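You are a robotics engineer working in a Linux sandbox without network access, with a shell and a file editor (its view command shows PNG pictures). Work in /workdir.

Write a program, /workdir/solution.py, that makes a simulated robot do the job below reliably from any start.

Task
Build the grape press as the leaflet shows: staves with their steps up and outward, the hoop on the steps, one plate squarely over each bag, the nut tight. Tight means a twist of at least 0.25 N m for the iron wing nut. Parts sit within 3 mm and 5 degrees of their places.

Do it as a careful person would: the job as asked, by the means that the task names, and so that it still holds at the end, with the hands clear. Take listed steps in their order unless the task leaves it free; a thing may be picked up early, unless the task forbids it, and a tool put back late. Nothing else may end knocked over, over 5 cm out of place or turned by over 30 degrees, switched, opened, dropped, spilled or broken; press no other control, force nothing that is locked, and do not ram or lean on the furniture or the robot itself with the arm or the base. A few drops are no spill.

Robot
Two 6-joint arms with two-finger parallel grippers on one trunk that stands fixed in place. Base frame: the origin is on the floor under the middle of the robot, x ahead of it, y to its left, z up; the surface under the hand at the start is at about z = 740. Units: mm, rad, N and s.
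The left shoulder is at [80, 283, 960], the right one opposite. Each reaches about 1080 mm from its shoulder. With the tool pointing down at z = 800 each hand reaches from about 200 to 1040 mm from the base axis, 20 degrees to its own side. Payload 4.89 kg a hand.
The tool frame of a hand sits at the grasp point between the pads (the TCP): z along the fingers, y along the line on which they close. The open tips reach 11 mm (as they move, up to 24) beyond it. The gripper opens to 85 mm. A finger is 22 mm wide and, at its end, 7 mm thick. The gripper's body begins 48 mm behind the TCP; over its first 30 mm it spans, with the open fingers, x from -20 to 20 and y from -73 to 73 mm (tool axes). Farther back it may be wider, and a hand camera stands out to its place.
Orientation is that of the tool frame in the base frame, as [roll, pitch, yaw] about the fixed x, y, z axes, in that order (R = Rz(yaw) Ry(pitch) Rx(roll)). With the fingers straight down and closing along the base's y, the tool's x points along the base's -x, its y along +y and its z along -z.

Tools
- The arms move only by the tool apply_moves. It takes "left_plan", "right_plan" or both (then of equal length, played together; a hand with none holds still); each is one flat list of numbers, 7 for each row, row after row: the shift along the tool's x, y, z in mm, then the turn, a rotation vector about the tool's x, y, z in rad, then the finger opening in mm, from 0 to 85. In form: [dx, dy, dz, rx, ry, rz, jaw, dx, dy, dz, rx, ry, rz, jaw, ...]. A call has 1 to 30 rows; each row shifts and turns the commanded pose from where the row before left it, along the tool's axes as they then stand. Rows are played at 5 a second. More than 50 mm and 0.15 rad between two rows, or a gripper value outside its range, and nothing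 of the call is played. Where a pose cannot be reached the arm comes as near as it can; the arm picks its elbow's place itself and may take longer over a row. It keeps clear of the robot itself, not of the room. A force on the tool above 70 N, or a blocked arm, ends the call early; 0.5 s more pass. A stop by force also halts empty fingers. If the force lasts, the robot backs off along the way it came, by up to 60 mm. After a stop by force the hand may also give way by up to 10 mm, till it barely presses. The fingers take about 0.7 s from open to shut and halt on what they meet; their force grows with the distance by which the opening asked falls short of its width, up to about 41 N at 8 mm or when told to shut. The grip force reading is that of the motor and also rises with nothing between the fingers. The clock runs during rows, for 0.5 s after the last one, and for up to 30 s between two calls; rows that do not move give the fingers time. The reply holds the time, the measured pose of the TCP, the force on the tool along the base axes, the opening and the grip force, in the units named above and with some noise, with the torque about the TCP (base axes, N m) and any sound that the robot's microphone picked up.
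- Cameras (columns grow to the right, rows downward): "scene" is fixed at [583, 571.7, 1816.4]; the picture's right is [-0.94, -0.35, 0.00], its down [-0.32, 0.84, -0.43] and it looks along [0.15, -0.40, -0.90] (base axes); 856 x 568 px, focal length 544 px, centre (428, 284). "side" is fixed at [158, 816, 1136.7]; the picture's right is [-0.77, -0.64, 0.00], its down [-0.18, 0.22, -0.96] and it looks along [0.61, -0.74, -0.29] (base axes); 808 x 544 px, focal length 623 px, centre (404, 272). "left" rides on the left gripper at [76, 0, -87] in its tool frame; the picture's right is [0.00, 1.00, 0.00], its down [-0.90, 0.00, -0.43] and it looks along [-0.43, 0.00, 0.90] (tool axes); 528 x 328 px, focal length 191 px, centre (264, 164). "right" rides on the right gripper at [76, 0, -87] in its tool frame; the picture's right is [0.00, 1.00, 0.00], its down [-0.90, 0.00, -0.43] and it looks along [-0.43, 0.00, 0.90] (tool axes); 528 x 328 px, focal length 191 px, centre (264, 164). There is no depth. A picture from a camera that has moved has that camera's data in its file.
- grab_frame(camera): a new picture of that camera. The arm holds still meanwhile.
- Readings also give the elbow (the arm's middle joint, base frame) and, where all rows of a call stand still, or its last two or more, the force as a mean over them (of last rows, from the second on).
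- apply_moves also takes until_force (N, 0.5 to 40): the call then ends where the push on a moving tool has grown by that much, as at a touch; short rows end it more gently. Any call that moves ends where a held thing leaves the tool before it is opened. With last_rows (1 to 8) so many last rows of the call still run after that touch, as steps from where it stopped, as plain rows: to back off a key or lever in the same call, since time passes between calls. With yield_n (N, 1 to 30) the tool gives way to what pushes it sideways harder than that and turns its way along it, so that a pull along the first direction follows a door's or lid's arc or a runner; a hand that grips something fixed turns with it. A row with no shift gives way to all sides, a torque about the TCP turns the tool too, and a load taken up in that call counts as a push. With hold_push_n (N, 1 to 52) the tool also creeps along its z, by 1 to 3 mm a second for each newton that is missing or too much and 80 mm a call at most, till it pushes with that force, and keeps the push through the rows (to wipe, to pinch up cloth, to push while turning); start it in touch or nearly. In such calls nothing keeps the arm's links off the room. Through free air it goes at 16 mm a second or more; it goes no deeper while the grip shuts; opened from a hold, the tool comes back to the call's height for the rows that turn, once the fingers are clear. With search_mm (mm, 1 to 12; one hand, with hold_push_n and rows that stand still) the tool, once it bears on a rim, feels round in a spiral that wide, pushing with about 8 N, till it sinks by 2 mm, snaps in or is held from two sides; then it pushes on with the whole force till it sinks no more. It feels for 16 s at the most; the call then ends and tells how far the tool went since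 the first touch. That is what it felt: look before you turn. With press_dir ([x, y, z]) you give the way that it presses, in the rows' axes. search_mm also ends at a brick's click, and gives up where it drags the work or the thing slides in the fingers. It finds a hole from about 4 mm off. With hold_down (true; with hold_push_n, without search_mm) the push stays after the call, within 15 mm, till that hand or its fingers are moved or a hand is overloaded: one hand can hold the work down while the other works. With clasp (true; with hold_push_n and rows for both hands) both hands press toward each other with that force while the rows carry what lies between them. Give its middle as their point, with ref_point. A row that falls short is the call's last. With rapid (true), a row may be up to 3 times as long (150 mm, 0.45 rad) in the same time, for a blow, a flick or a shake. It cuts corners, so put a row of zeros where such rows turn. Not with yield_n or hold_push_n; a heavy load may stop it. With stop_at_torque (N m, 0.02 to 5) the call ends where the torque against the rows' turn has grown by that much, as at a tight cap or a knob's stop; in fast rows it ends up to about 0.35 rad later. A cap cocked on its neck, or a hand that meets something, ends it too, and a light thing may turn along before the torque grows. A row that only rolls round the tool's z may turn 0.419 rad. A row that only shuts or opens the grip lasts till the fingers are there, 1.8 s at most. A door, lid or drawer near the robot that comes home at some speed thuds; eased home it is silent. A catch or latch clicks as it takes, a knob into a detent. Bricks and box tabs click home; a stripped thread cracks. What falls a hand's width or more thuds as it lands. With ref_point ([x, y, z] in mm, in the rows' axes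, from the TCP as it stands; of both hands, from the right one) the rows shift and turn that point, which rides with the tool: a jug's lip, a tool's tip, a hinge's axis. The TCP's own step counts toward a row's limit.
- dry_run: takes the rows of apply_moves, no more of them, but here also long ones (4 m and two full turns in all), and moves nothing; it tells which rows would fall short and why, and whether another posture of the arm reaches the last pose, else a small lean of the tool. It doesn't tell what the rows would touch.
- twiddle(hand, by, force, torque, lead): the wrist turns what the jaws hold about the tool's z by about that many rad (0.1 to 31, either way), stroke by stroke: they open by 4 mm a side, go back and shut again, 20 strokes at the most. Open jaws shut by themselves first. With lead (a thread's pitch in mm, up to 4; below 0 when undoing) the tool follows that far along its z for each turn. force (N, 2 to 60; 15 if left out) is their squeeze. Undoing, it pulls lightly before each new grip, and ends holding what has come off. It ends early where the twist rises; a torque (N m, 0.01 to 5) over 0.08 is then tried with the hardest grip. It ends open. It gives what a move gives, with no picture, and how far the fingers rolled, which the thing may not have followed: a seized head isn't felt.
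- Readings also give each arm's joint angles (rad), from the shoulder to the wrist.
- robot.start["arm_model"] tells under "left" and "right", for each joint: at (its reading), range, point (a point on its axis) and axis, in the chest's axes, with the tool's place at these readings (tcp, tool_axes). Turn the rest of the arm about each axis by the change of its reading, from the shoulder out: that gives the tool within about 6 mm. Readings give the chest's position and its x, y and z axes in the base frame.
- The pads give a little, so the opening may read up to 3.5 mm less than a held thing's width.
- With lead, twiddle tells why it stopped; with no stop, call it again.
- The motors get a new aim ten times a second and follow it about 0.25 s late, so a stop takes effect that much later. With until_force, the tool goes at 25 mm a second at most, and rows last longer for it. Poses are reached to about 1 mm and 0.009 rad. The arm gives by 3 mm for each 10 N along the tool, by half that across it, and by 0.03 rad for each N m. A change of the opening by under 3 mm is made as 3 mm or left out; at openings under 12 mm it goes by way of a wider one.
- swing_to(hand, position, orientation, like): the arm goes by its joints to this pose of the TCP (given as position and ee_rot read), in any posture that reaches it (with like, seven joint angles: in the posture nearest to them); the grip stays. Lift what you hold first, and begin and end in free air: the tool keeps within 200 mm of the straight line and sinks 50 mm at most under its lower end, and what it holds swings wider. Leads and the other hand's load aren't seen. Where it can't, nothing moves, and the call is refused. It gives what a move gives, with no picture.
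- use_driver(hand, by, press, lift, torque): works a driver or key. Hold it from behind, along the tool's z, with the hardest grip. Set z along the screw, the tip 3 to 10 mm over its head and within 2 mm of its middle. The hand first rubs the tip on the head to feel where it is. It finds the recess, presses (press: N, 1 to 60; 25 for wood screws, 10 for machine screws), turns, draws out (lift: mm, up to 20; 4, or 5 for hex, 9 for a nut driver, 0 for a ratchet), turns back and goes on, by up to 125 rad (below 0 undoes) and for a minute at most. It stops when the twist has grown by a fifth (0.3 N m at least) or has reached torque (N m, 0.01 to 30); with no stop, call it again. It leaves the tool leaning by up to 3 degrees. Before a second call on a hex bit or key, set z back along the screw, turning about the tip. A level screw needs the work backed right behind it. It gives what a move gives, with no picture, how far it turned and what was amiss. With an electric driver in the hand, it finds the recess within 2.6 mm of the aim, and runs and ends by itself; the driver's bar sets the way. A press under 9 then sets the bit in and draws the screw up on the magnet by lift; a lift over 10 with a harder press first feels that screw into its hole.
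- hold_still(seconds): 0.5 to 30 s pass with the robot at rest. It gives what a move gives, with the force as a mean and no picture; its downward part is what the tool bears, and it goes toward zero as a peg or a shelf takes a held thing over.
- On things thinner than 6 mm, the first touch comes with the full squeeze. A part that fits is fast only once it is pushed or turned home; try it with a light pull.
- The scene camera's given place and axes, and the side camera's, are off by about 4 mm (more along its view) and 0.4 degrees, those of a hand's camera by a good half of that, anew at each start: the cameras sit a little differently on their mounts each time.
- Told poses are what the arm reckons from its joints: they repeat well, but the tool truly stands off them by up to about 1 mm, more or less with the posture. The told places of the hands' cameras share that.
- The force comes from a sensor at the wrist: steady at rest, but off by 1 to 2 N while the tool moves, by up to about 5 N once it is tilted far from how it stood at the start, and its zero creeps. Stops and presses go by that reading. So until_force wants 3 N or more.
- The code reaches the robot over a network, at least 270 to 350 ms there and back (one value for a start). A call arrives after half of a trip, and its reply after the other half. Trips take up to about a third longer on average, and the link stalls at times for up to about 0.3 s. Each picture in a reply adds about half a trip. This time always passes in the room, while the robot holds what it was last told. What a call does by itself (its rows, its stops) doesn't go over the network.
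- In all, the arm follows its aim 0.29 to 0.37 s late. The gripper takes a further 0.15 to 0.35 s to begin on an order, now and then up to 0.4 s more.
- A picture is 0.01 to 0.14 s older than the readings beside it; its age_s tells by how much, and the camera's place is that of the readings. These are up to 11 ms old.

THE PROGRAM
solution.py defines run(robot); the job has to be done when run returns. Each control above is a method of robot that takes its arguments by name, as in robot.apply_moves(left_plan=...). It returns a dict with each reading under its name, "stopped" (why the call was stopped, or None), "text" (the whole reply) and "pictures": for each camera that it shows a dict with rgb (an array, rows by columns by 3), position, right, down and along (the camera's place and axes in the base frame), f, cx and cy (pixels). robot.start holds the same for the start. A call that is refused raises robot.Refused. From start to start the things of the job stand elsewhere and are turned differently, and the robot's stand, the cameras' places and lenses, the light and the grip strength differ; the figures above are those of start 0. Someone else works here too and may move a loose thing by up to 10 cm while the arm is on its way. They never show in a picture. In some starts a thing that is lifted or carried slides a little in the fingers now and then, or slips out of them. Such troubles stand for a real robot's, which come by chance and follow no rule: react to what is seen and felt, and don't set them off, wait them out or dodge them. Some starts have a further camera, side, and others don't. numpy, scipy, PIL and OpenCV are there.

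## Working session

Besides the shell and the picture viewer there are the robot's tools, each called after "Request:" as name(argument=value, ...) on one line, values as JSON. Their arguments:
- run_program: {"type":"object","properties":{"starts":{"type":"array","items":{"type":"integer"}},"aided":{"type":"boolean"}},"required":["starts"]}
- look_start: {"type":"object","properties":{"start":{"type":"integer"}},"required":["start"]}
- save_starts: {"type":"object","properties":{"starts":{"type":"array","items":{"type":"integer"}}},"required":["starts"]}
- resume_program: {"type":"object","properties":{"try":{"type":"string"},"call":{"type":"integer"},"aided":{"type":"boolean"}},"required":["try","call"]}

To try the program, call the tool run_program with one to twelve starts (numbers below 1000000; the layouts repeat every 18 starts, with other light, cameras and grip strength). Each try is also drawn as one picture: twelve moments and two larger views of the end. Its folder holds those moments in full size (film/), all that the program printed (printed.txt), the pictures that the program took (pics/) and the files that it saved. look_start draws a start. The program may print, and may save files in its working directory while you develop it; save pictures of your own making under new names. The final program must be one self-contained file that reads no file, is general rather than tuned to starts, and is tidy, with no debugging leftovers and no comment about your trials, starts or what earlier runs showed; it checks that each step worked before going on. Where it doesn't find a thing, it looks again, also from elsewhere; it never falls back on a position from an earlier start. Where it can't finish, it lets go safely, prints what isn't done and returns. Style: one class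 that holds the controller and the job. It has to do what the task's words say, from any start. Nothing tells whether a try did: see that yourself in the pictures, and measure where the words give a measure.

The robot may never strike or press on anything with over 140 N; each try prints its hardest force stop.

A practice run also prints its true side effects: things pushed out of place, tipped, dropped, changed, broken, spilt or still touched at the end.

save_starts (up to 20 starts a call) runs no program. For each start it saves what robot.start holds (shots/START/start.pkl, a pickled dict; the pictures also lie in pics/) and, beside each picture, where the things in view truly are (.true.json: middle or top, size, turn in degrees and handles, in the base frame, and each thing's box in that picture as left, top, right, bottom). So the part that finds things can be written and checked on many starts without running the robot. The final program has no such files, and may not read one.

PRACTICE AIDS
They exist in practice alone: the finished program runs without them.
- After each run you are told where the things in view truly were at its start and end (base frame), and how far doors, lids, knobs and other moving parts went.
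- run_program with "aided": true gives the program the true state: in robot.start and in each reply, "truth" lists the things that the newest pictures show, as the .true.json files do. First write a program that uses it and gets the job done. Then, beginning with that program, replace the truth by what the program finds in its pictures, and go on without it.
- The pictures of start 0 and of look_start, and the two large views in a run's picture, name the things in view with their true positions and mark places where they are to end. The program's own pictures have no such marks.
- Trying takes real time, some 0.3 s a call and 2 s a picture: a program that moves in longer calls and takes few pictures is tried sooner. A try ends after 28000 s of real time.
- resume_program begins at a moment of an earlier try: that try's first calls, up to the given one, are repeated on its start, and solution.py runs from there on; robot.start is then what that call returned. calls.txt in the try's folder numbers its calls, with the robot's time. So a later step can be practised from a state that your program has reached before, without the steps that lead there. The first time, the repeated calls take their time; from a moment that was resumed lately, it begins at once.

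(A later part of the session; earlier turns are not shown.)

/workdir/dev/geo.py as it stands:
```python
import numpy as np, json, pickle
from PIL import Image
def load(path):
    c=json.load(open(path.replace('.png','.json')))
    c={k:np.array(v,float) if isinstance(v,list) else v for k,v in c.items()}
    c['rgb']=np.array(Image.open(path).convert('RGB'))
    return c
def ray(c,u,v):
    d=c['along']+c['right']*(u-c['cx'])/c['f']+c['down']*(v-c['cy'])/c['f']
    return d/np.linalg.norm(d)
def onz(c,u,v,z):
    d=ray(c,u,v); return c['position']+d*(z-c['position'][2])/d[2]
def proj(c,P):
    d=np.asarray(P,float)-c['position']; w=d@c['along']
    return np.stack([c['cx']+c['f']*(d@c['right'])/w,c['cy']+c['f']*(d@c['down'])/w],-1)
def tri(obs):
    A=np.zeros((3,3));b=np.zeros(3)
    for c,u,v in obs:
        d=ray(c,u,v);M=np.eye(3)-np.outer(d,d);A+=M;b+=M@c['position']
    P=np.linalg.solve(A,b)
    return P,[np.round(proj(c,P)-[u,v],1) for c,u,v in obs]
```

```bash
cd /workdir; cat src/a_shapes.py
```

```text
"""Builds the grape press: bags, staves, hoop, half plates, block and wing nut.

Every part has a model made of convex solids. The models are searched for by colour,
fitted to the edges in the hand cameras' pictures, and used to plan grips and paths.
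Units are mm, rad and N; a pose is a 4 x 4 matrix in the base frame.
"""
import itertools
from functools import lru_cache
from types import SimpleNamespace as Record

import cv2
import numpy as np
from numpy.linalg import inv, norm
from scipy.optimize import least_squares
from scipy.spatial import ConvexHull, cKDTree
from scipy.spatial.transform import Rotation

PI = np.pi
HANDS = ("left", "right")
SIDE = {"left": 1, "right": -1}
TABLE = 740.0

# The press, in heights over the table and distances from the spindle.
FLOOR, SOCKET_TOP, SPINDLE_TOP, SOCKET_RADIUS = 45.0, 59.0, 185.0, 76.5
STEP, STAVE_TOP, BAG_TOP, PLATE_TOP, BLOCK_TOP = 78.0, 100.0, 50.0, 37.5, 26.0
RACK_FLOOR, RACK_TOP, RACK_PITCH = 6.0, 22.0, 46.0


# ---------------------------------------------------------------- poses and solids

def frame(shift=(0, 0, 0), turn=(0, 0, 0)):
    pose = np.eye(4)
    pose[:3, :3] = Rotation.from_rotvec(np.array(turn, float)).as_matrix()
    pose[:3, 3] = shift
    return pose


def yawed(angle):
    return frame(turn=(0, 0, angle))


def lifted(pose, height):
    return frame((0, 0, height)) @ pose


def apply(pose, points):
    return np.asarray(points, float) @ pose[:3, :3].T + pose[:3, 3]


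def turn_of(pose):
    return Rotation.from_matrix(pose[:3, :3]).as_rotvec()


def yaw_of(pose):
    return np.arctan2(pose[1, 0], pose[0, 0])


def gap(first, second):
    """Distance and angle between two poses."""
    between = inv(first) @ second
    return norm(between[:3, 3]), norm(turn_of(between))


def blend(first, second, share):
    """The pose at that share of the straight way from one pose to another."""
    between = inv(first) @ second
    return first @ frame(between[:3, 3] * share, turn_of(between) * share)


def circle(count):
    return np.arange(count) * 2 * PI / count


def box(xs, ys, zs):
    return np.array(list(itertools.product(xs, ys, zs)), float)


def slab(outline, half_width):
    return np.array([(x, y, z) for x, z in outline for y in (-half_width, half_width)], float)


def lathe(outline, angles):
    return np.array([(r * np.cos(a), r * np.sin(a), z) for r, z in outline for a in angles])


def ring(outline, count):
    return [lathe(outline, (a, a + 2 * PI / count)) for a in circle(count)]


def segment(radius, chord, z):
    """The part of a circle beyond a chord that lies at that distance along x."""
    end = np.arccos(chord / radius)
    return lathe([(radius, z)], np.linspace(-end, end, 25))


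def skin(solid, spacing):
    """Points all over the surface of a convex solid."""
    points = []
    for corners in solid[ConvexHull(solid).simplices]:
        sides = norm(corners - np.roll(corners, 1, axis=0), axis=1)
        a, b, c = np.roll(corners, 1 - int(sides.argmin()), axis=0)
        along = np.linspace(0, 1, int(sides.max() / spacing) + 2)[:, None, None]
        across = np.linspace(0, 1, int(sides.min() / spacing) + 2)[None, :, None]
        points.append((c + along * (a + across * (b - a) - c)).reshape(-1, 3))
    return np.vstack(points)


def thinned(points, spacing):
    return points[np.unique(np.round(points / spacing), axis=0, return_index=True)[1]]


def depths(shape, points):
    """For each point and each solid of the shape, how far outside of it the point lies."""
    beyond = points @ shape.planes[:, :3].T + shape.planes[:, 3]
    return np.maximum.reduceat(beyond, shape.starts, axis=1)


def hides(shape, points, eye):
    """Which points the shape hides from the eye; all in the shape's own frame."""
    at_point = points @ shape.planes[:, :3].T + shape.planes[:, 3]
    at_eye = shape.planes[:, :3] @ eye + shape.planes[:, 3]
    crossing = at_point / (at_point - at_eye + 1e-9)
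    enter = np.where(at_point > 0, np.where(at_eye > 0, 2, crossing), 0)
    leave = np.where((at_point <= 0) & (at_eye > 0), crossing, 1)
    return (np.maximum.reduceat(enter, shape.starts, axis=1)
            < np.minimum.reduceat(leave, shape.starts, axis=1)).any(axis=1)


def make_shape(solids, spacing=2.5):
    """Planes, edge points and surface points of a list of (colour, convex solid)."""
    planes, rows = [], []
    for _, solid in solids:
        hull = ConvexHull(solid)
        faces = hull.equations
        planes.append(faces[np.unique(faces.round(4), axis=0, return_index=True)[1]])
        for face, corner in np.ndindex(hull.neighbors.shape):
            other = hull.neighbors[face, corner]
            if other > face and faces[face, :3] @ faces[other, :3] < 0.9995:
                a, b = solid[np.delete(hull.simplices[face], corner)]
                count = max(1, int(norm(b - a) / spacing))
                rows += [(a + (b - a) * (i + 0.5) / count, (b - a) / norm(b - a),
                          faces[face, :3], faces[other, :3]) for i in range(count)]
    cloud = thinned(np.vstack([skin(solid, spacing) for _, solid in solids]), spacing)
    shape = Record(planes=np.vstack(planes), starts=np.cumsum([0] + [len(p) for p in planes[:-1]]),
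                   colours=[colour for colour, _ in solids], cloud=cloud,
                   middle=(cloud.min(axis=0) + cloud.max(axis=0)) / 2,
                   radius=norm(np.ptp(cloud, axis=0)) / 2)
    points, tangents, first, second = np.array(rows).transpose(1, 0, 2)
    cosine = (first * second).sum(axis=1, keepdims=True)
    sine = np.sqrt(1 - cosine ** 2 + 1e-9)
    over_first, over_second, over_edge = (
        depths(shape, points + 0.1 * way).min(axis=1) < 0
        for way in (first / 2 + (cosine * first - second) / sine,
                    second / 2 + (cosine * second - first) / sine, first + second))
    real = ~(over_first & over_second) & (over_edge | ~(over_first | over_second))
    out = np.where(over_edge[:, None], np.where(over_first, 1, -1)[:, None] * (second - first),
                   first + second)
    shape.edges = Record(points=points[real], tangents=tangents[real], out=out[real],
                         first=first[real], second=second[real], nook=over_edge[real],
                         sharp=cosine[real, 0] < 0.85)
    return shape


@lru_cache(None)
def model(kind):
    """The shape of a thing; its origin is where it stands, on its axis if it has one."""
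    if kind == "press":
        solids = [lathe([(102, FLOOR), (100, 42)], circle(48))]
        solids += ring([(101, FLOOR), (107.8, 58), (112.2, 58), (106.3, 41.5), (101, 42)], 60)
        solids.append(box((-1.7, 1.7), (-62.5, 62.5), (FLOOR, 53)))
        for angle, side in itertools.product(circle(12) + PI / 12, range(4)):
            near, half = (15, 5) if side % 2 else (8, 10)
            wall = slab([(near, FLOOR), (near, SOCKET_TOP - 2.8), (near + 3.8, SOCKET_TOP),
                         (near + 3.8, FLOOR)], half)
            solids.append(apply(yawed(angle) @ frame((SOCKET_RADIUS, 0, 0)) @ yawed(side * PI / 2),
                                wall))
        solids.append(box((-138, -108), (-5, 5), (36, 44)))
        return make_shape([("red", solid) for solid in solids], 3.0)
    if kind == "spindle":
        outline = [(8, FLOOR), (8, SPINDLE_TOP - 3), (6, SPINDLE_TOP)]
        return make_shape([("white", lathe(outline, circle(16)))])
    if kind == "stave":
        tongue = [(-7, STEP), (-7, STAVE_TOP), (-1.7, STAVE_TOP), (0.9, 93), (0.9, STEP)]
        return make_shape([("wood", box((-7, 7), (-14.2, 14.2), (0, STEP))),
                           ("wood", slab(tongue, 14.2))], 2.0)
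    if kind == "rack":
        return make_shape([("wood", box((-138, 138), (-28, 28), (0, RACK_TOP)))], 3.0)
    if kind == "bag":
        levels = [(3.4, 0), (0, 8), (0, 41), (3.2, BAG_TOP)]
        shape = make_shape([("purple", np.vstack([segment(62 - cut, 18 + cut, z)
                                                  for cut, z in levels]))])
        shape.edges.sharp[:] = False
        return shape
    if kind == "hoop":
        solids = ring([(79.4, 0), (79.4, 16), (82.4, 16), (82.4, 0)], 60)
        solids += [box((-2.7, 2.7), (82.2 * end, 106 * end), (0.3, 15.7)) for end in (-1, 1)]
        return make_shape([("iron", solid) for solid in solids])
    if kind == "plate":
        return make_shape([("wood", np.vstack([segment(66.3, 0.8, z) for z in (0, 13.5)])),
                           ("bar", box((26.3, 42.2), (-39.7, 39.7), (13.5, PLATE_TOP)))])
    if kind == "block":
        boss = ring([(8.7, 12), (8.7, BLOCK_TOP), (19.8, BLOCK_TOP), (19.8, 12)], 30)
        return make_shape([("wood", lathe([(48, 0), (48, 12)], circle(60)))]
                          + [("red", solid) for solid in boss])
    if kind == "nut":
        wing = slab([(15, 4), (15, 19), (45, 29.7), (49.6, 26), (49.6, 17), (45, 10.6)], 3.4)
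        solids = ring([(8.3, 0), (8.3, 21.8), (16, 21.8), (16, 0)], 30)
        solids += [apply(yawed(end * PI / 2), wing) for end in (-1, 1)]
        return make_shape([("iron", solid) for solid in solids], 2.0)
    if kind == "leaflet":
        return make_shape([("white", slab([(0, 0), (150, 0), (150, 272), (0, 5)], 210))], 8.0)
    return make_shape([("blue", lathe([(45, 0), (60, 160)], circle(16)))], 8.0)


def finger_tip(opening):
    """How far the finger tips reach beyond the TCP."""
    return 10.6 + 0.93 * (np.sqrt(57.15 ** 2 - (opening / 2 - 4.9) ** 2) - 43)


@lru_cache(None)
def gripper(opening):
    """The convex solids of a hand in its tool frame, pads first, and points on them."""
    def link(joints, half_width):
        return np.array([(x, y + 6.3 * np.cos(a), z + 6.3 * np.sin(a))
                         for y, z in joints for a in circle(8) for x in (-half_width, half_width)])

    spread, tip = opening / 2 - 4.9, finger_tip(opening)
    drive = 0.588 - np.arcsin(spread / 57.15)
    inner, outer = (12.7 + spread, tip - 44.5), (30.6 + spread, tip - 51)
    knuckle = (30.6 + 31.8 * np.cos(drive), -83.5 + 31.8 * np.sin(drive))
    finger = [box((-11, 11), (opening / 2, opening / 2 + 7), (tip - 38, tip)),
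              link([inner, outer, (opening / 2 + 8, tip - 23)], 7.5),
              link([(12.7, -77), inner], 19), link([knuckle, outer], 13.5),
              link([(30.6, -83.5), knuckle], 13.5)]
    solids = [solid * (1, end, 1) for solid in finger for end in (1, -1)]
    solids += [box((-19, 19), (-30, 30), (-98, -50)), lathe([(39, -95), (39, -142)], circle(16)),
               box((60, 96), (-15, 15), (-117, -80)), box((-58, -37), (-20, 20), (-128, -84))]
    cloud = np.vstack([thinned(skin(solid, step), step)
                       for solid, step in zip(solids, [3] * 2 + [5] * 8 + [8] * 4)])
    return Record(solids=solids, cloud=cloud)
```

```bash
cd /workdir; cat src/b_vision.py; cat dev/t_search.py; cat dev/lib0.py
```

```text
# ---------------------------------------------------------------- pictures

def ramp(value, low, high):
    return np.clip((value - low) / (high - low), 0, 1)


def colour_maps(rgb):
    """For each colour of the scene, how much each pixel has it, from 0 to 1."""
    logs = np.log(cv2.GaussianBlur(rgb.astype(np.float32), (0, 0), 0.7) + 8)
    red, blue = logs[..., 0] - logs[..., 1], logs[..., 2] - logs[..., 1]
    light, hue, chroma = logs.mean(axis=2), np.degrees(np.arctan2(blue, red)), np.hypot(red, blue)

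    def hues(low, high):
        return ramp(hue, low - 6, low + 6) * ramp(hue, high + 6, high - 6)

    return {
        "table": ramp(red, -0.1, -0.22) * ramp(np.abs(blue), 0.3, 0.2) * ramp(light, 3.8, 4.2),
        "red": hues(-16, 14) * ramp(chroma, 0.3, 0.5),
        "wood": hues(-88, -42) * ramp(chroma, 0.14, 0.28),
        "bar": hues(-46, -16) * ramp(chroma, 0.2, 0.35) * ramp(light, 4.9, 4.6),
        "purple": hues(12, 100) * ramp(chroma, 0.04, 0.14),
        "iron": ramp(light, 4.6, 4.25) * ramp(chroma, 0.42, 0.26),
        "white": ramp(light, 4.7, 5.0) * ramp(chroma, 0.2, 0.12),
        "blue": hues(110, 150) * ramp(chroma, 0.4, 0.6),
    }


def make_view(picture):
    pose = frame(picture["position"])
    axes = np.column_stack([picture["right"], picture["down"], picture["along"]])
    pose[:3, :3] = Rotation.from_matrix(axes).as_matrix()
    rgb = np.asarray(picture["rgb"])
    return Record(pose=pose, told=pose, focal=picture["f"], hand=None, maps=colour_maps(rgb),
                  centre=np.array([picture["cx"], picture["cy"]]) - 0.5,
                  image=cv2.GaussianBlur(rgb.astype(np.float32), (0, 0), 0.5),
                  free=np.pad(np.ones(np.array(rgb.shape[:2]) - 4, np.float32), 2))


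def project(view, points, camera=None):
    camera = view.pose if camera is None else camera
    seen = (points - camera[:3, 3]) @ camera[:3, :3]
    return view.centre + view.focal * seen[..., :2] / np.maximum(seen[..., 2:], 1)


def sample(image, pixels):
    """The image's values at a list or a grid of pixel positions; 0 outside of it."""
    grid = np.clip(pixels, -9, 9999).astype(np.float32).reshape(len(pixels), -1, 2)
    return cv2.remap(image, grid, None, cv2.INTER_LINEAR).reshape(pixels.shape[:-1]
                                                                  + image.shape[2:])


def mask_out(view, solids, margin):
    """Marks the pixels covered by these solids as not to be used."""
    for solid in solids:
        outline = cv2.convexHull(np.clip(project(view, solid), -9999, 9999).astype(np.int32))
        cv2.fillConvexPoly(view.free, outline, 0)
        cv2.polylines(view.free, [outline], True, 0, 2 * margin + 1)


def in_sight(view, points, things):
    """Which points lie in the usable picture and are hidden by none of the things."""
    seen = sample(view.free, project(view, points)) > 0.99
    eye = view.pose[:3, 3]
    for thing in things:
        rays = points - eye
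        middle = apply(thing.pose, thing.shape.middle) - eye
        share = np.clip(rays @ middle / (rays * rays).sum(axis=1), 0, 1)
        near = seen & (norm(rays * share[:, None] - middle, axis=1) < thing.shape.radius)
        if near.any():
            back = inv(thing.pose)
            seen[near] = ~hides(thing.shape, apply(back, points[near]), apply(back, eye))
    return seen


def match_edges(view, thing, others, reach):
    """Pairs the thing's visible edge points with the picture's edges within reach pixels."""
    edges, pose = thing.shape.edges, thing.pose
    rays = apply(inv(pose), view.pose[:3, 3]) - edges.points
    rays /= norm(rays, axis=1, keepdims=True)
    first, second = (edges.first * rays).sum(axis=1), (edges.second * rays).sum(axis=1)
    outline = (first * second < 0) & ~edges.nook
    inner = np.where(edges.nook, np.maximum(first, second) > 0.1,
                     edges.sharp & (np.minimum(first, second) > 0.05))
    chosen = np.flatnonzero(outline | (inner & (reach < 3)))
    if len(chosen):
        nudged = apply(pose, edges.points[chosen] + 0.15 * edges.out[chosen])
        chosen = chosen[in_sight(view, nudged, [thing] + others)]
    if len(chosen) < 4:
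        return None
    points, outline = edges.points[chosen], outline[chosen]
    pixels = project(view, apply(pose, points))
    along = project(view, apply(pose, points + edges.tangents[chosen])) - pixels
    length = norm(along, axis=1)
    along /= length[:, None] + 1e-9
    normals = along[:, ::-1] * (-1, 1)
    outward = project(view, apply(pose, points + edges.out[chosen])) - pixels
    normals *= np.where((outward * normals).sum(axis=1) < 0, -1, 1)[:, None]

    steps = np.arange(-reach - 1, reach + 1.01, 0.5)
    grid = pixels[:, None] + steps[:, None] * normals[:, None]
    profile = sum(sample(view.image, grid + side * along[:, None]) for side in (-0.8, 0, 0.8)) / 3
    slope = norm(profile[:, 2:] - profile[:, :-2], axis=2)
    before, here, after = slope[:, :-2], slope[:, 1:-1], slope[:, 2:]
    grid, steps = grid[:, 2:-2], steps[2:-2]
    own = np.minimum(sum(view.maps[colour] for colour in set(thing.shape.colours)), 1)
    inside, outside = (sample(own, grid + side * normals[:, None]) for side in (-1.5, 2))
    fitting = np.where(outline[:, None], 0.03 + inside * (1 - 0.7 * outside), 1)
    score = (here * fitting * (here >= before) * (here > after) * np.exp(-(steps / reach) ** 2)
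             * (sample(view.free, grid) > 0.99))
    best = np.arange(len(points)), score.argmax(axis=1)
    bend = np.minimum(before[best] - 2 * here[best] + after[best], -1e-6)
    offsets = steps[best[1]] + 0.5 * np.clip(0.5 * (before[best] - after[best]) / bend, -1, 1)
    strength = ramp(here[best], 3, 18) * (score[best] > 0) * ramp(fitting[best], 0.03, 0.25)
    cover = np.minimum(1, length * 2)
    return Record(view=view, thing=thing, points=points, normals=normals, cover=cover,
                  targets=pixels + offsets[:, None] * normals, weights=strength * np.sqrt(cover),
                  outline=outline, hit=(np.abs(offsets) < 1) & (strength > 0.2))


def misfit(match, pose, camera=None):
    pixels = project(match.view, apply(pose, match.points), camera)
    return ((pixels - match.targets) * match.normals).sum(axis=1) * match.weights


def robust_solve(residuals, start, scale):
    return least_squares(residuals, start, loss="cauchy", f_scale=scale, max_nfev=12,
                         x_scale="jac").x


def fit_pose(views, group, others, play, axes=None, reaches=(7, 4, 2.5, 1.5, 1.5)):
    """Moves a rigid group of things onto their edges in the views.

    play says how far they may be off, as shifts and turns of the frame axes. Returns the
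    share of their outline that the pictures confirm, and how many points were in sight.
    """
    if axes is None:
        axes = frame(apply(group[0].pose, group[0].shape.middle))
    play = np.array(play, float)
    loose = np.flatnonzero(play)
    starts = {id(thing): inv(axes) @ thing.pose for thing in group}

    def moved(values):
        change = np.zeros(6)
        change[loose] = values * play[loose]
        return axes @ frame(change[:3], change[3:])

    def residuals(values):
        pose = moved(values)
        return np.concatenate([misfit(m, pose @ starts[id(m.thing)]) for m in matches] + [values])

    values = np.zeros(len(loose))
    for reach in reaches:
        matches = [match_edges(view, thing, others + [t for t in group if t is not thing], reach)
                   for view in views for thing in group]
        matches = [match for match in matches if match]
        if not matches:
            return 0.0, 0
        if len(loose):
            values = robust_solve(residuals, values, max(0.4, reach / 4))
        for thing in group:
            thing.pose = moved(values) @ starts[id(thing)]
    cover = np.concatenate([match.cover * match.outline for match in matches])
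    hits = np.concatenate([match.hit for match in matches])
    return float(cover @ hits / max(cover.sum(), 1)), float(cover.sum())


def search(views, shape, rest, heights, low, high, yaws, count=1, cell=3.0):
    """The likeliest poses of a shape lying as in rest, as (score, pose), best first.

    Level cuts through the shape must show its colour from all sides, and their
    surroundings must not.
    """
    xs, ys = (np.arange(a, b, cell) for a, b in zip(low, high))
    half = int(norm(apply(rest, shape.cloud)[:, :2], axis=1).max() / cell) + 6
    span = np.arange(-half, half + 1) * cell
    layers = []
    for height in heights:
        cut = depths(shape, apply(inv(rest), box(span, span, [height])))
        colour = shape.colours[np.bincount(cut.argmin(axis=1)[cut.min(axis=1) < 0]).argmax()]
        inside = (cut.min(axis=1) < 1).reshape(len(span), -1).astype(np.uint8)
        away = cv2.distanceTransform(1 - inside, cv2.DIST_L2, 3) * cell
        around = (away > 4) & (away < 14)
        kernel = (inside / inside.sum() - around / around.sum()).astype(np.float32)
        points = box(xs, ys, [TABLE + height]).reshape(len(xs), len(ys), 3)
        votes, weights = 0, 0.05
        for view in views:
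            pixels = project(view, points)
            weight = (sample(view.free, pixels) * view.focal
                      / norm(points - view.pose[:3, 3], axis=2))
            votes = votes + weight * sample(view.maps[colour] - view.maps["table"], pixels)
            weights = weights + weight
        layers.append((np.maximum(votes / weights, -0.2).astype(np.float32), kernel))
    scores = np.zeros((len(yaws), len(xs), len(ys)), np.float32)
    for (index, yaw), (evidence, kernel) in itertools.product(enumerate(yaws), layers):
        spin = cv2.getRotationMatrix2D((half, half), np.degrees(yaw), 1)
        scores[index] += cv2.filter2D(evidence, -1, cv2.warpAffine(kernel, spin, kernel.shape),
                                      borderType=cv2.BORDER_CONSTANT) / len(layers)
    best, turns, found = scores.max(axis=0), scores.argmax(axis=0), []
    for _ in range(count):
        i, j = np.unravel_index(best.argmax(), best.shape)
        pose = frame((xs[i], ys[j], TABLE), (0, 0, yaws[turns[i, j]]))
        found.append((float(best[i, j]), pose @ rest))
        best[np.hypot(*np.meshgrid(xs - xs[i], ys - ys[j], indexing="ij"))
             < min(shape.radius, 150)] = -1
    return found
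import pickle,sys,time,json,glob
exec(open('../src/a_shapes.py').read()+open('../src/b_vision.py').read())
np.set_printoptions(precision=1,suppress=True,linewidth=200)
from eng import sheet
CUTS={'press':[56],'rack':[19],'bag':[42],'hoop':[8],'plate':[11,35],'block':[10,24],'nut':[19],'leaflet':[4],'jug':[40,120]}
CUTS['press']=[44]
N={'rack':2,'bag':2,'plate':2}
Y={'press':[0],'rack':circle(120)[:60]+PI/2,'bag':circle(48),'hoop':circle(72)[:36],'plate':circle(48),'block':[0],'nut':circle(48)[:24],'leaflet':np.radians(np.arange(-40,41,2)),'jug':[0]}
ims=[];out={}
for s in range(18):
    d=pickle.load(open(f'../shots/{s}/start.pkl','rb'));vs=[]
    for c,p in d['pictures'].items():
        v=make_view(p);vs.append(v)
        for h in HANDS:
            T=frame(d[h+'_position'],Rotation.from_euler('xyz',d[h+'_ee_rot']).as_rotvec())
            if c==h: mask_out(v,[apply(T,x) for x in gripper(85).solids[:12]],3)
    t0=time.time();o=[];v=vs[0];im=d['pictures']['scene']['rgb'].copy();out[s]={}
    for k in CUTS:
        f=search(vs,model(k),np.eye(4),CUTS[k],(400,-720),(1320,720),Y[k],N.get(k,1)+1)
        o.append(k[:3]+' '+'/'.join(f'{a:.2f}' for a,_ in f));out[s][k]=[p for _,p in f[:-1]]
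        for a,p in f[:-1]:
            e=model(k).edges
            for q in project(v,apply(p,e.points[e.sharp|(k=='bag')][::3])): 
                if 0<=q[0]<855 and 0<=q[1]<567: im[int(q[1]+.5),int(q[0]+.5)]=(255,255,0)
    print(s,' '.join(o),out[s]['press'][0][:2,3],out[s]['leaflet'][0][:2,3]-out[s]['press'][0][:2,3],round(np.degrees(yaw_of(out[s]['leaflet'][0]))),f'{time.time()-t0:.1f}s')
    ims.append(im)
pickle.dump(out,open('coarse.pkl','wb'))
sheet([cv2.resize(i,None,fx=.68,fy=.68,interpolation=cv2.INTER_AREA) for i in ims[:6]],W=1800)
import numpy as np, time
from scipy.spatial.transform import Rotation as Rot
np.set_printoptions(precision=2,suppress=True,linewidth=160)
D=np.radians
def down(yaw=0.0,lean=0.0):
    R=Rot.from_euler('xyz',[np.pi,0,np.pi]).as_matrix()
    return Rot.from_euler('z',yaw).as_matrix()@Rot.from_euler('y',-lean).as_matrix()@R
CAM=np.array([76,0,-87.])
class X:
    def __init__(s,robot):
        s.r=robot; s.last=dict(robot.start); s.jaw={h:min(85,round(s.last[h+'_gripper_width'])) for h in('left','right')}
        s.cmd={h:s.pose(h) for h in('left','right')}
    def pose(s,h):
        return np.array(s.last[h+'_position']),Rot.from_euler('xyz',s.last[h+'_ee_rot']).as_matrix()
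    def upd(s,o):
        s.last.update(o); return o
    def go(s,h,p=None,R=None,jaw=None,step=45,rest=1,dp=None,**kw):
        p0,R0=s.cmd[h]
        if R is None: R=R0
        if p is None: p=p0
        if dp is not None: p=p0+dp
        if jaw is not None: s.jaw[h]=jaw
        p=np.array(p,float)
        rv=Rot.from_matrix(R0.T@R).as_rotvec()
        n=int(max(1,np.ceil(np.linalg.norm(p-p0)/step),np.ceil(np.linalg.norm(rv)/0.14)))
        rows=[];Rc=R0
        for i in range(n):
            rows.append(list(Rc.T@(p-p0)/n)+list(rv/n)+[s.jaw[h]])
            Rc=Rc@Rot.from_rotvec(rv/n).as_matrix()
        rows+=[[0]*6+[s.jaw[h]]]*rest
        for i in range(0,len(rows),30):
            o=s.upd(s.r.apply_moves(**{h+'_plan':[float(x) for r in rows[i:i+30] for x in r]},**kw))
            if o['stopped']: break
        p1,R1=s.pose(h)
        s.cmd[h]=(p,R) if not o['stopped'] else (p1,R1)
        print('go',h,p,'err',p1-p,(Rot.from_matrix(R.T@R1).as_rotvec()*1000).round(0),'t',o['t'],'F',o[h+'_force'],o[h+'_wrist_torque'],'w',o[h+'_gripper_width'],o[h+'_grasp_force'],o['stopped'],o.get('sound',''))
        return o
    def pic(s,c):
        o=s.upd(s.r.grab_frame(camera=c)); return o['pictures'][c]
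    def view(s,h,p,yaw=0,lean=0):
        s.go(h,p,down(D(yaw),D(lean))); return s.pic(h)
```

View /workdir/start0/pics/000_scene.png

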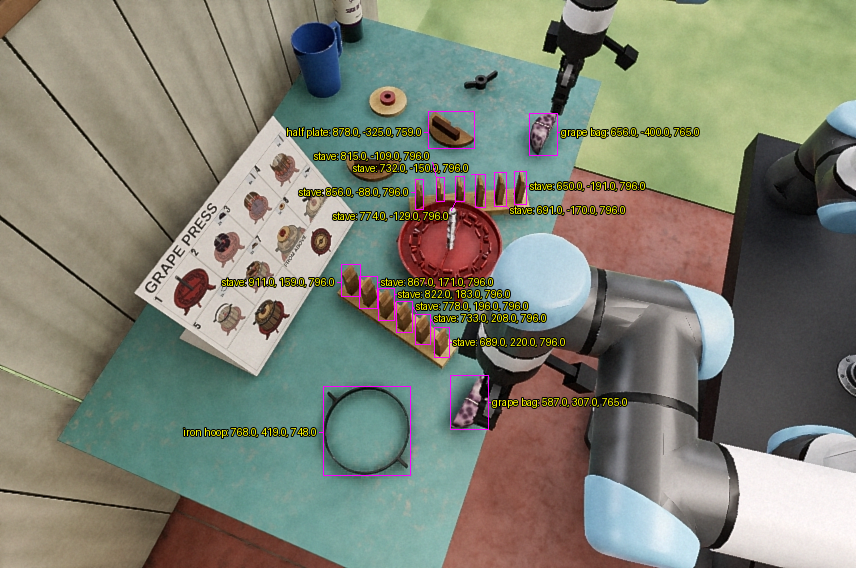

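View /workdir/start0/pics/000_side.png

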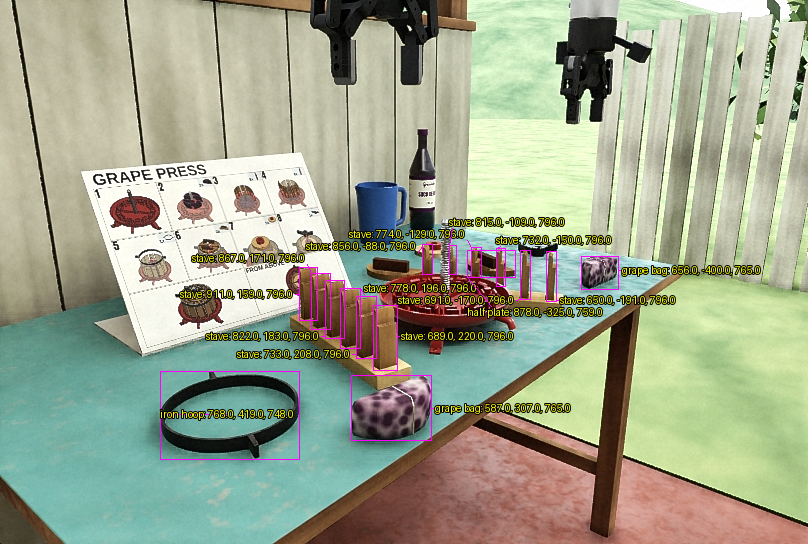

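View /workdir/pics/m.png

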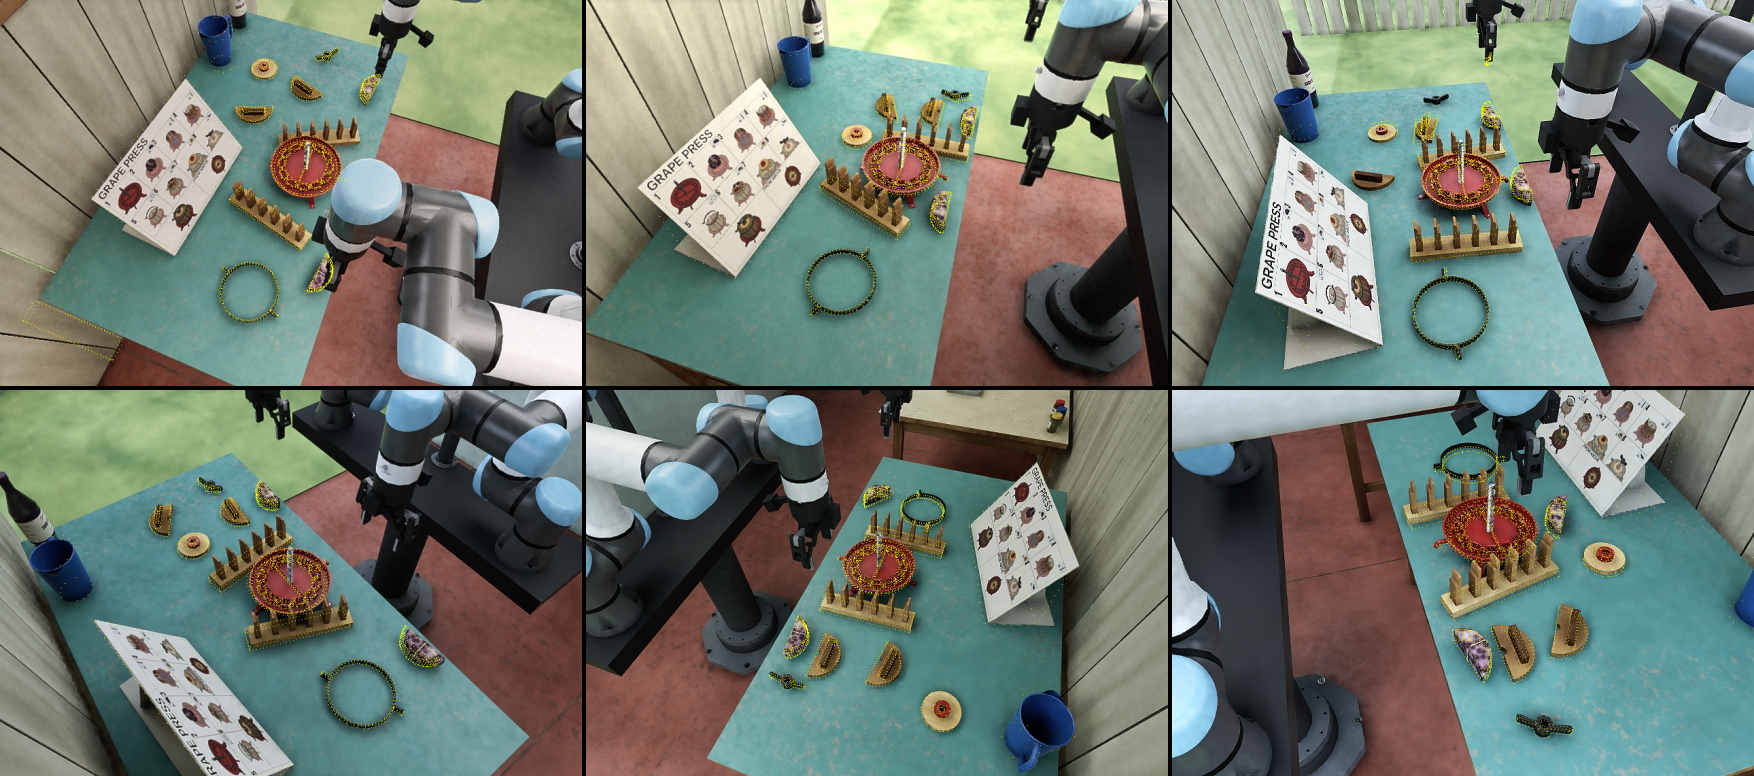

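```bash
cd /workdir; cat dev/eng.py | head -100; cat dev/mont.py; ls runs/005_start0 runs/005_start0/pics runs/003_start0/pics; cat start0/pics/000_scene.json | head -40; python -c "
import pickle;d=pickle.load(open('shots/0/start.pkl','rb'));print(d.keys());print(d['arm_model'])"
```

```text
import numpy as np, cv2
from types import SimpleNamespace as NS
from scipy.spatial import ConvexHull
from scipy.spatial.transform import Rotation as Rot
from scipy.optimize import least_squares
from geo import load
np.set_printoptions(precision=2,suppress=True,linewidth=170)
def frame(p=(0,0,0),rv=(0,0,0)):
    T=np.eye(4);T[:3,:3]=Rot.from_rotvec(rv).as_matrix();T[:3,3]=p;return T
def ap(T,P): return P@T[:3,:3].T+T[:3,3]
def box(x0,x1,y0,y1,z0,z1): return np.array([[x,y,z] for x in(x0,x1) for y in(y0,y1) for z in(z0,z1)],float)
def prism(xy,z0,z1): return np.array([[x,y,z] for x,y in xy for z in(z0,z1)],float)
def slab(xz,y0,y1): return np.array([[x,y,z] for x,z in xz for y in(y0,y1)],float)
def lathe(rz,a): return np.array([[r*np.cos(t),r*np.sin(t),z] for r,z in rz for t in a],float)
def circ(n): return np.arange(n)*2*np.pi/n
def ring(rz,n): return [lathe(rz,[t,t+2*np.pi/n]) for t in circ(n)]
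def rz(P,a): return ap(frame(rv=(0,0,a)),P)
def depth(sh,P):
    return np.maximum.reduceat(P@sh.planes[:,:3].T+sh.planes[:,3],sh.starts,axis=1)
def shape(parts,step=2.5):
    planes=[];starts=[];E=[];off=0
    for k,v in enumerate(parts):
        h=ConvexHull(v);eq=h.equations
        starts.append(sum(map(len,planes)));planes.append(eq[np.unique(eq.round(4),axis=0,return_index=True)[1]])
        for f,nb in enumerate(h.neighbors):
            for c,g in enumerate(nb):
                if g>f and eq[f,:3]@eq[g,:3]<0.9995:
                    i,j=np.delete(h.simplices[f],c);n=max(1,int(np.linalg.norm(v[i]-v[j])/step))
                    E+=[[i+off,j+off,(t+.5)/n,*eq[f,:3],*eq[g,:3],k] for t in range(n)]
        off+=len(v)
    E=np.array(E);V=np.vstack(parts);i=E[:,0].astype(int);j=E[:,1].astype(int);t=E[:,2:3]
    sh=NS(planes=np.vstack(planes),starts=np.array(starts))
    P=V[i]*(1-t)+V[j]*t;n1=E[:,3:6];n2=E[:,6:9];c=(n1*n2).sum(1,keepdims=True)
    s=np.sqrt(1-c*c+1e-9);in1=(c*n1-n2)/s;in2=(c*n2-n1)/s
    ins=lambda Q:depth(sh,Q).min(1)<0
    a=ins(P+.05*n1+.1*in1);b=ins(P+.05*n2+.1*in2);o=ins(P+.1*(n1+n2))
    keep=~((a|b)&~o)&~(a&b)
    T=V[j]-V[i];T/=np.linalg.norm(T,axis=1,keepdims=True)
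    out=np.where(o[:,None],np.where(a[:,None],n2-n1,n1-n2),n1+n2)
    for k,v in dict(i=i,j=j,t=t,P=P,T=T,n1=n1,n2=n2,nook=o,out=out,crease=c[:,0]<0.85,part=E[:,9].astype(int)).items(): setattr(sh,k,v[keep])
    return sh
def blocked(sh,P,eye):
    a=P@sh.planes[:,:3].T+sh.planes[:,3];b=sh.planes[:,:3]@eye+sh.planes[:,3]
    t=a/np.where(np.abs(a-b)<1e-9,1e-9,a-b)
    t0=np.maximum.reduceat(np.where(a>0,np.where(b>0,2,t),0),sh.starts,axis=1)
    t1=np.minimum.reduceat(np.where((a<=0)&(b>0),t,1),sh.starts,axis=1)
    return (t0<t1).any(1)
def view(c):
    T=np.eye(4);T[:3,:3]=Rot.from_matrix(np.c_[c['right'],c['down'],c['along']]).as_matrix();T[:3,3]=c['position']
    return NS(T=T,f=c['f'],c=np.array([c['cx'],c['cy']])-.5,rgb=c['rgb'],img=cv2.GaussianBlur(c['rgb'].astype(np.float32),(0,0),.5),mask=None)
def proj(v,T,P):
    Q=(P-T[:3,3])@T[:3,:3];return v.c+v.f*Q[...,:2]/np.maximum(Q[...,2:],1)
def samp(img,uv): return cv2.remap(img,uv[...,0].astype(np.float32),uv[...,1].astype(np.float32),cv2.INTER_LINEAR,borderMode=cv2.BORDER_REPLICATE)
def visible(v,Tc,sh,T,others=()):
    eye=ap(np.linalg.inv(T),Tc[:3,3]);d=eye-sh.P;d/=np.linalg.norm(d,axis=1,keepdims=True)
    f1=(sh.n1*d).sum(1);f2=(sh.n2*d).sum(1)
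    sil=(f1*f2<0)&~sh.nook
    ok=sil|(sh.crease&(np.minimum(f1,f2)>0.05))|(sh.nook&(np.maximum(f1,f2)>0.1))
    W=ap(T,sh.P);uv=proj(v,Tc,W);H,Wd=v.rgb.shape[:2]
    ok&=(uv[:,0]>3)&(uv[:,0]<Wd-4)&(uv[:,1]>3)&(uv[:,1]<H-4)
    k=np.flatnonzero(ok)
    if v.mask is not None: k=k[v.mask[uv[k,1].round().astype(int),uv[k,0].round().astype(int)]==0]
    if len(k): k=k[~blocked(sh,sh.P[k]+.15*sh.out[k],eye)]
    for s2,T2 in others:
        if len(k):
            I=np.linalg.inv(T2);k=k[~blocked(s2,ap(I,W[k]),ap(I,Tc[:3,3]))]
    t=proj(v,Tc,ap(T,sh.P[k]+sh.T[k]))-uv[k];L=np.linalg.norm(t,axis=1,keepdims=True);t/=L+1e-9
    n=np.c_[-t[:,1],t[:,0]]
    n*=np.sign(((proj(v,Tc,ap(T,sh.P[k]+sh.out[k]))-uv[k])*n).sum(1,keepdims=True)+1e-9)
    return k,uv[k],n,sil[k]
def match(v,uv,n,reach):
    s=np.arange(-reach-1,reach+1.01,.5);t=np.c_[-n[:,1],n[:,0]]
    G=uv[:,None]+s[None,:,None]*n[:,None]
    pr=sum(samp(v.img,G+a*t[:,None]) for a in(-.8,0,.8))/3
    g=np.linalg.norm(pr[:,2:]-pr[:,:-2],axis=2);s=s[1:-1]
    peak=(g[:,1:-1]>=g[:,:-2])&(g[:,1:-1]>g[:,2:])
    sc=g[:,1:-1]*peak*np.exp(-.5*(s[1:-1]/reach)**2*2)
    b=sc.argmax(1)+1;r=np.arange(len(b));a0,a1,a2=g[r,b-1],g[r,b],g[r,b+1]
    off=s[b]+.5*np.clip(.5*(a0-a2)/np.minimum(a0-2*a1+a2,-1e-6),-1,1)
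    w=np.clip((a1-3)/15,0,1)*(sc.max(1)>0)
    return uv+off[:,None]*n,w
def draw(v,uvs,scale=4,crop=None,rot=True):
    im=cv2.resize(v.rgb,None,fx=scale,fy=scale,interpolation=cv2.INTER_CUBIC)
    for uv,col in uvs:
        for q in uv: cv2.circle(im,tuple(int(round(x*16)) for x in (q+.5)*scale-.5),16,col,-1,cv2.LINE_AA,4)
    if crop is None:
        a=np.vstack([u for u,_ in uvs]);crop=[*np.maximum(a.min(0)-8,0),*(a.max(0)+8)]
    im=im[int(crop[1]*scale):int(crop[3]*scale),int(crop[0]*scale):int(crop[2]*scale)]
    return im[::-1,::-1] if rot else im
def sheet(ims,path='/workdir/pics/m.png',W=1500):
    x=y=h=0;pos=[]
    for i in ims:
        if x+i.shape[1]>W and x: x=0;y+=h+4;h=0
        pos.append((x,y));x+=i.shape[1]+4;h=max(h,i.shape[0])
    o=np.zeros((y+h,max(p[0]+i.shape[1] for p,i in zip(pos,ims)),3),np.uint8)
    for (x,y),i in zip(pos,ims): o[y:y+i.shape[0],x:x+i.shape[1]]=i
    cv2.imwrite(path,o[...,::-1])
import sys
from PIL import Image, ImageDraw
def mont(fs,out,cols=2,scale=1.5,rot=0,crop=None):
    ims=[Image.open(f).convert('RGB') for f in fs]
    if crop: ims=[i.crop(crop) for i in ims]
    ims=[i.rotate(rot,expand=True) for i in ims]
    ims=[i.resize((int(i.width*scale),int(i.height*scale)),Image.LANCZOS) for i in ims]
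    w=max(i.width for i in ims);h=max(i.height for i in ims)
    W=Image.new('RGB',(w*cols,h*((len(ims)+cols-1)//cols)))
    for j,i in enumerate(ims):
        ImageDraw.Draw(i).text((3,3),fs[j].split('/')[-1],fill=(255,255,0))
        W.paste(i,((j%cols)*w,(j//cols)*h))
    W.save(out)
if __name__=='__main__':
    import argparse
    a=argparse.ArgumentParser();a.add_argument('fs',nargs='+');a.add_argument('-o',default='/workdir/pics/m.png');a.add_argument('-c',type=int,default=2);a.add_argument('-s',type=float,default=1.5);a.add_argument('-r',type=int,default=0);a.add_argument('-x',default=None)
    a=a.parse_args(); mont(a.fs,a.o,a.c,a.s,a.r,tuple(map(int,a.x.split(','))) if a.x else None)
runs/003_start0/pics:
000_left.json
000_left.png
000_right.json
000_right.png
000_scene.json
000_scene.png
000_side.json
000_side.png
004_left.json
004_left.png
006_left.json
006_left.png
009_left.json
009_left.png
011_left.json
011_left.png
014_left.json
014_left.png
018_left.json
018_left.png
020_left.json
020_left.png
022_left.json
022_left.png
025_left.json
025_left.png
027_left.json
027_left.png

runs/005_start0:
calls.txt
film
film.png
pics
printed.txt
solution.py

runs/005_start0/pics:
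000_left.json
000_left.png
000_right.json
000_right.png
000_scene.json
000_scene.png
000_side.json
000_side.png
005_left.json
005_left.png
007_left.json
007_left.png
010_left.json
010_left.png
014_left.json
014_left.png
016_left.json
016_left.png
021_left.json
021_left.png
026_left.json
026_left.png
028_left.json
028_left.png
032_left.json
032_left.png
034_left.json
034_left.png
037_left.json
037_left.png
039_left.json
039_left.png
043_left.json
043_left.png
045_left.json
045_left.png
049_right.json
049_right.png
052_right.json
052_right.png
055_right.json
055_right.png
059_right.json
059_right.png
062_right.json
062_right.png
064_right.json
064_right.png
068_right.json
068_right.png
070_right.json
070_right.png
{"position": [583.0, 571.7, 1816.4], "right": [-0.9355, -0.3534, 0.0], "down": [-0.3186, 0.8434, -0.4327], "along": [0.1529, -0.4047, -0.9016], "f": 544.1, "cx": 428.0, "cy": 284.0, "age_s": 0.11}dict_keys(['stopped', 'text', 't', 'left_position', 'left_ee_rot', 'left_force', 'left_wrist_torque', 'left_gripper_width', 'left_grasp_force', 'left_joint angles', 'left_elbow', 'right_position', 'right_ee_rot', 'right_force', 'right_wrist_torque', 'right_gripper_width', 'right_grasp_force', 'right_joint angles', 'right_elbow', 'chest position', 'chest axes', 'pictures', 'arm_model'])
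{'left': {'at': [-0.1419, 0.00995, 0.0, 1.55439, 1.56416, 1.57097, -0.14137], 'range': [[-2.96706, 2.96706], [-1.65806, 1.95477], [0.0, 0.0], [0.03491, 2.86234], [-1.15192, 4.76475], [-2.96706, 2.96706], [-3.05433, 3.05433]], 'point': [[60.0, 420.0, 0.0], [79.5, 283.4, 0.0], [79.5, 283.4, 0.0], [65.2, 413.7, 425.0], [453.2, 469.1, 427.6], [471.2, 343.4, 427.6], [570.2, 357.6, 327.5]], 'axis': [[0.0, 0.0, -1.0], [-0.1415, 0.9899, 0.0], [0.0, 0.0, 0.0], [-0.1415, 0.9899, 0.0], [0.1415, -0.9899, 0.0], [0.9899, 0.1415, -0.0001], [0.0002, -0.0002, 1.0]], 'slides': [False, False, False, False, False, False, False], 'tcp': [570.1, 357.6, 185.5], 'tool_axes': [[-1.0, -0.0006, 0.0002], [-0.0006, 1.0, 0.0002], [-0.0002, 0.0002, -1.0]]}, 'right': {'at': [0.13282, 0.22148, 0.0, 1.46974, 1.6907, 1.57167, 0.13352], 'range': [[-2.96706, 2.96706], [-1.65806, 1.95477], [0.0, 0.0], [0.03491, 2.86234], [-1.15192, 4.76475], [-2.96706, 2.96706], [-3.05433, 3.05433]], 'point': [[60.0, -420.0, 0.0], [41.7, -283.2, 0.0], [41.7, -283.2, 0.0], [151.6, -400.7, 414.6], [537.3, -349.1, 367.6], [520.5, -223.2, 367.6], [619.6, -210.1, 267.5]], 'axis': [[0.0, 0.0, 1.0], [-0.1325, 0.9912, 0.0], [0.0, 0.0, 0.0], [-0.1325, 0.9912, 0.0], [0.1325, -0.9912, 0.0], [-0.9912, -0.1325, 0.0006], [-0.0004, -0.0009, -1.0]], 'slides': [False, False, False, False, False, False, False], 'tcp': [619.5, -210.2, 125.4], 'tool_axes': [[-1.0, 0.0006, 0.0004], [0.0006, 1.0, -0.0009], [-0.0004, -0.0009, -1.0]]}}
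```

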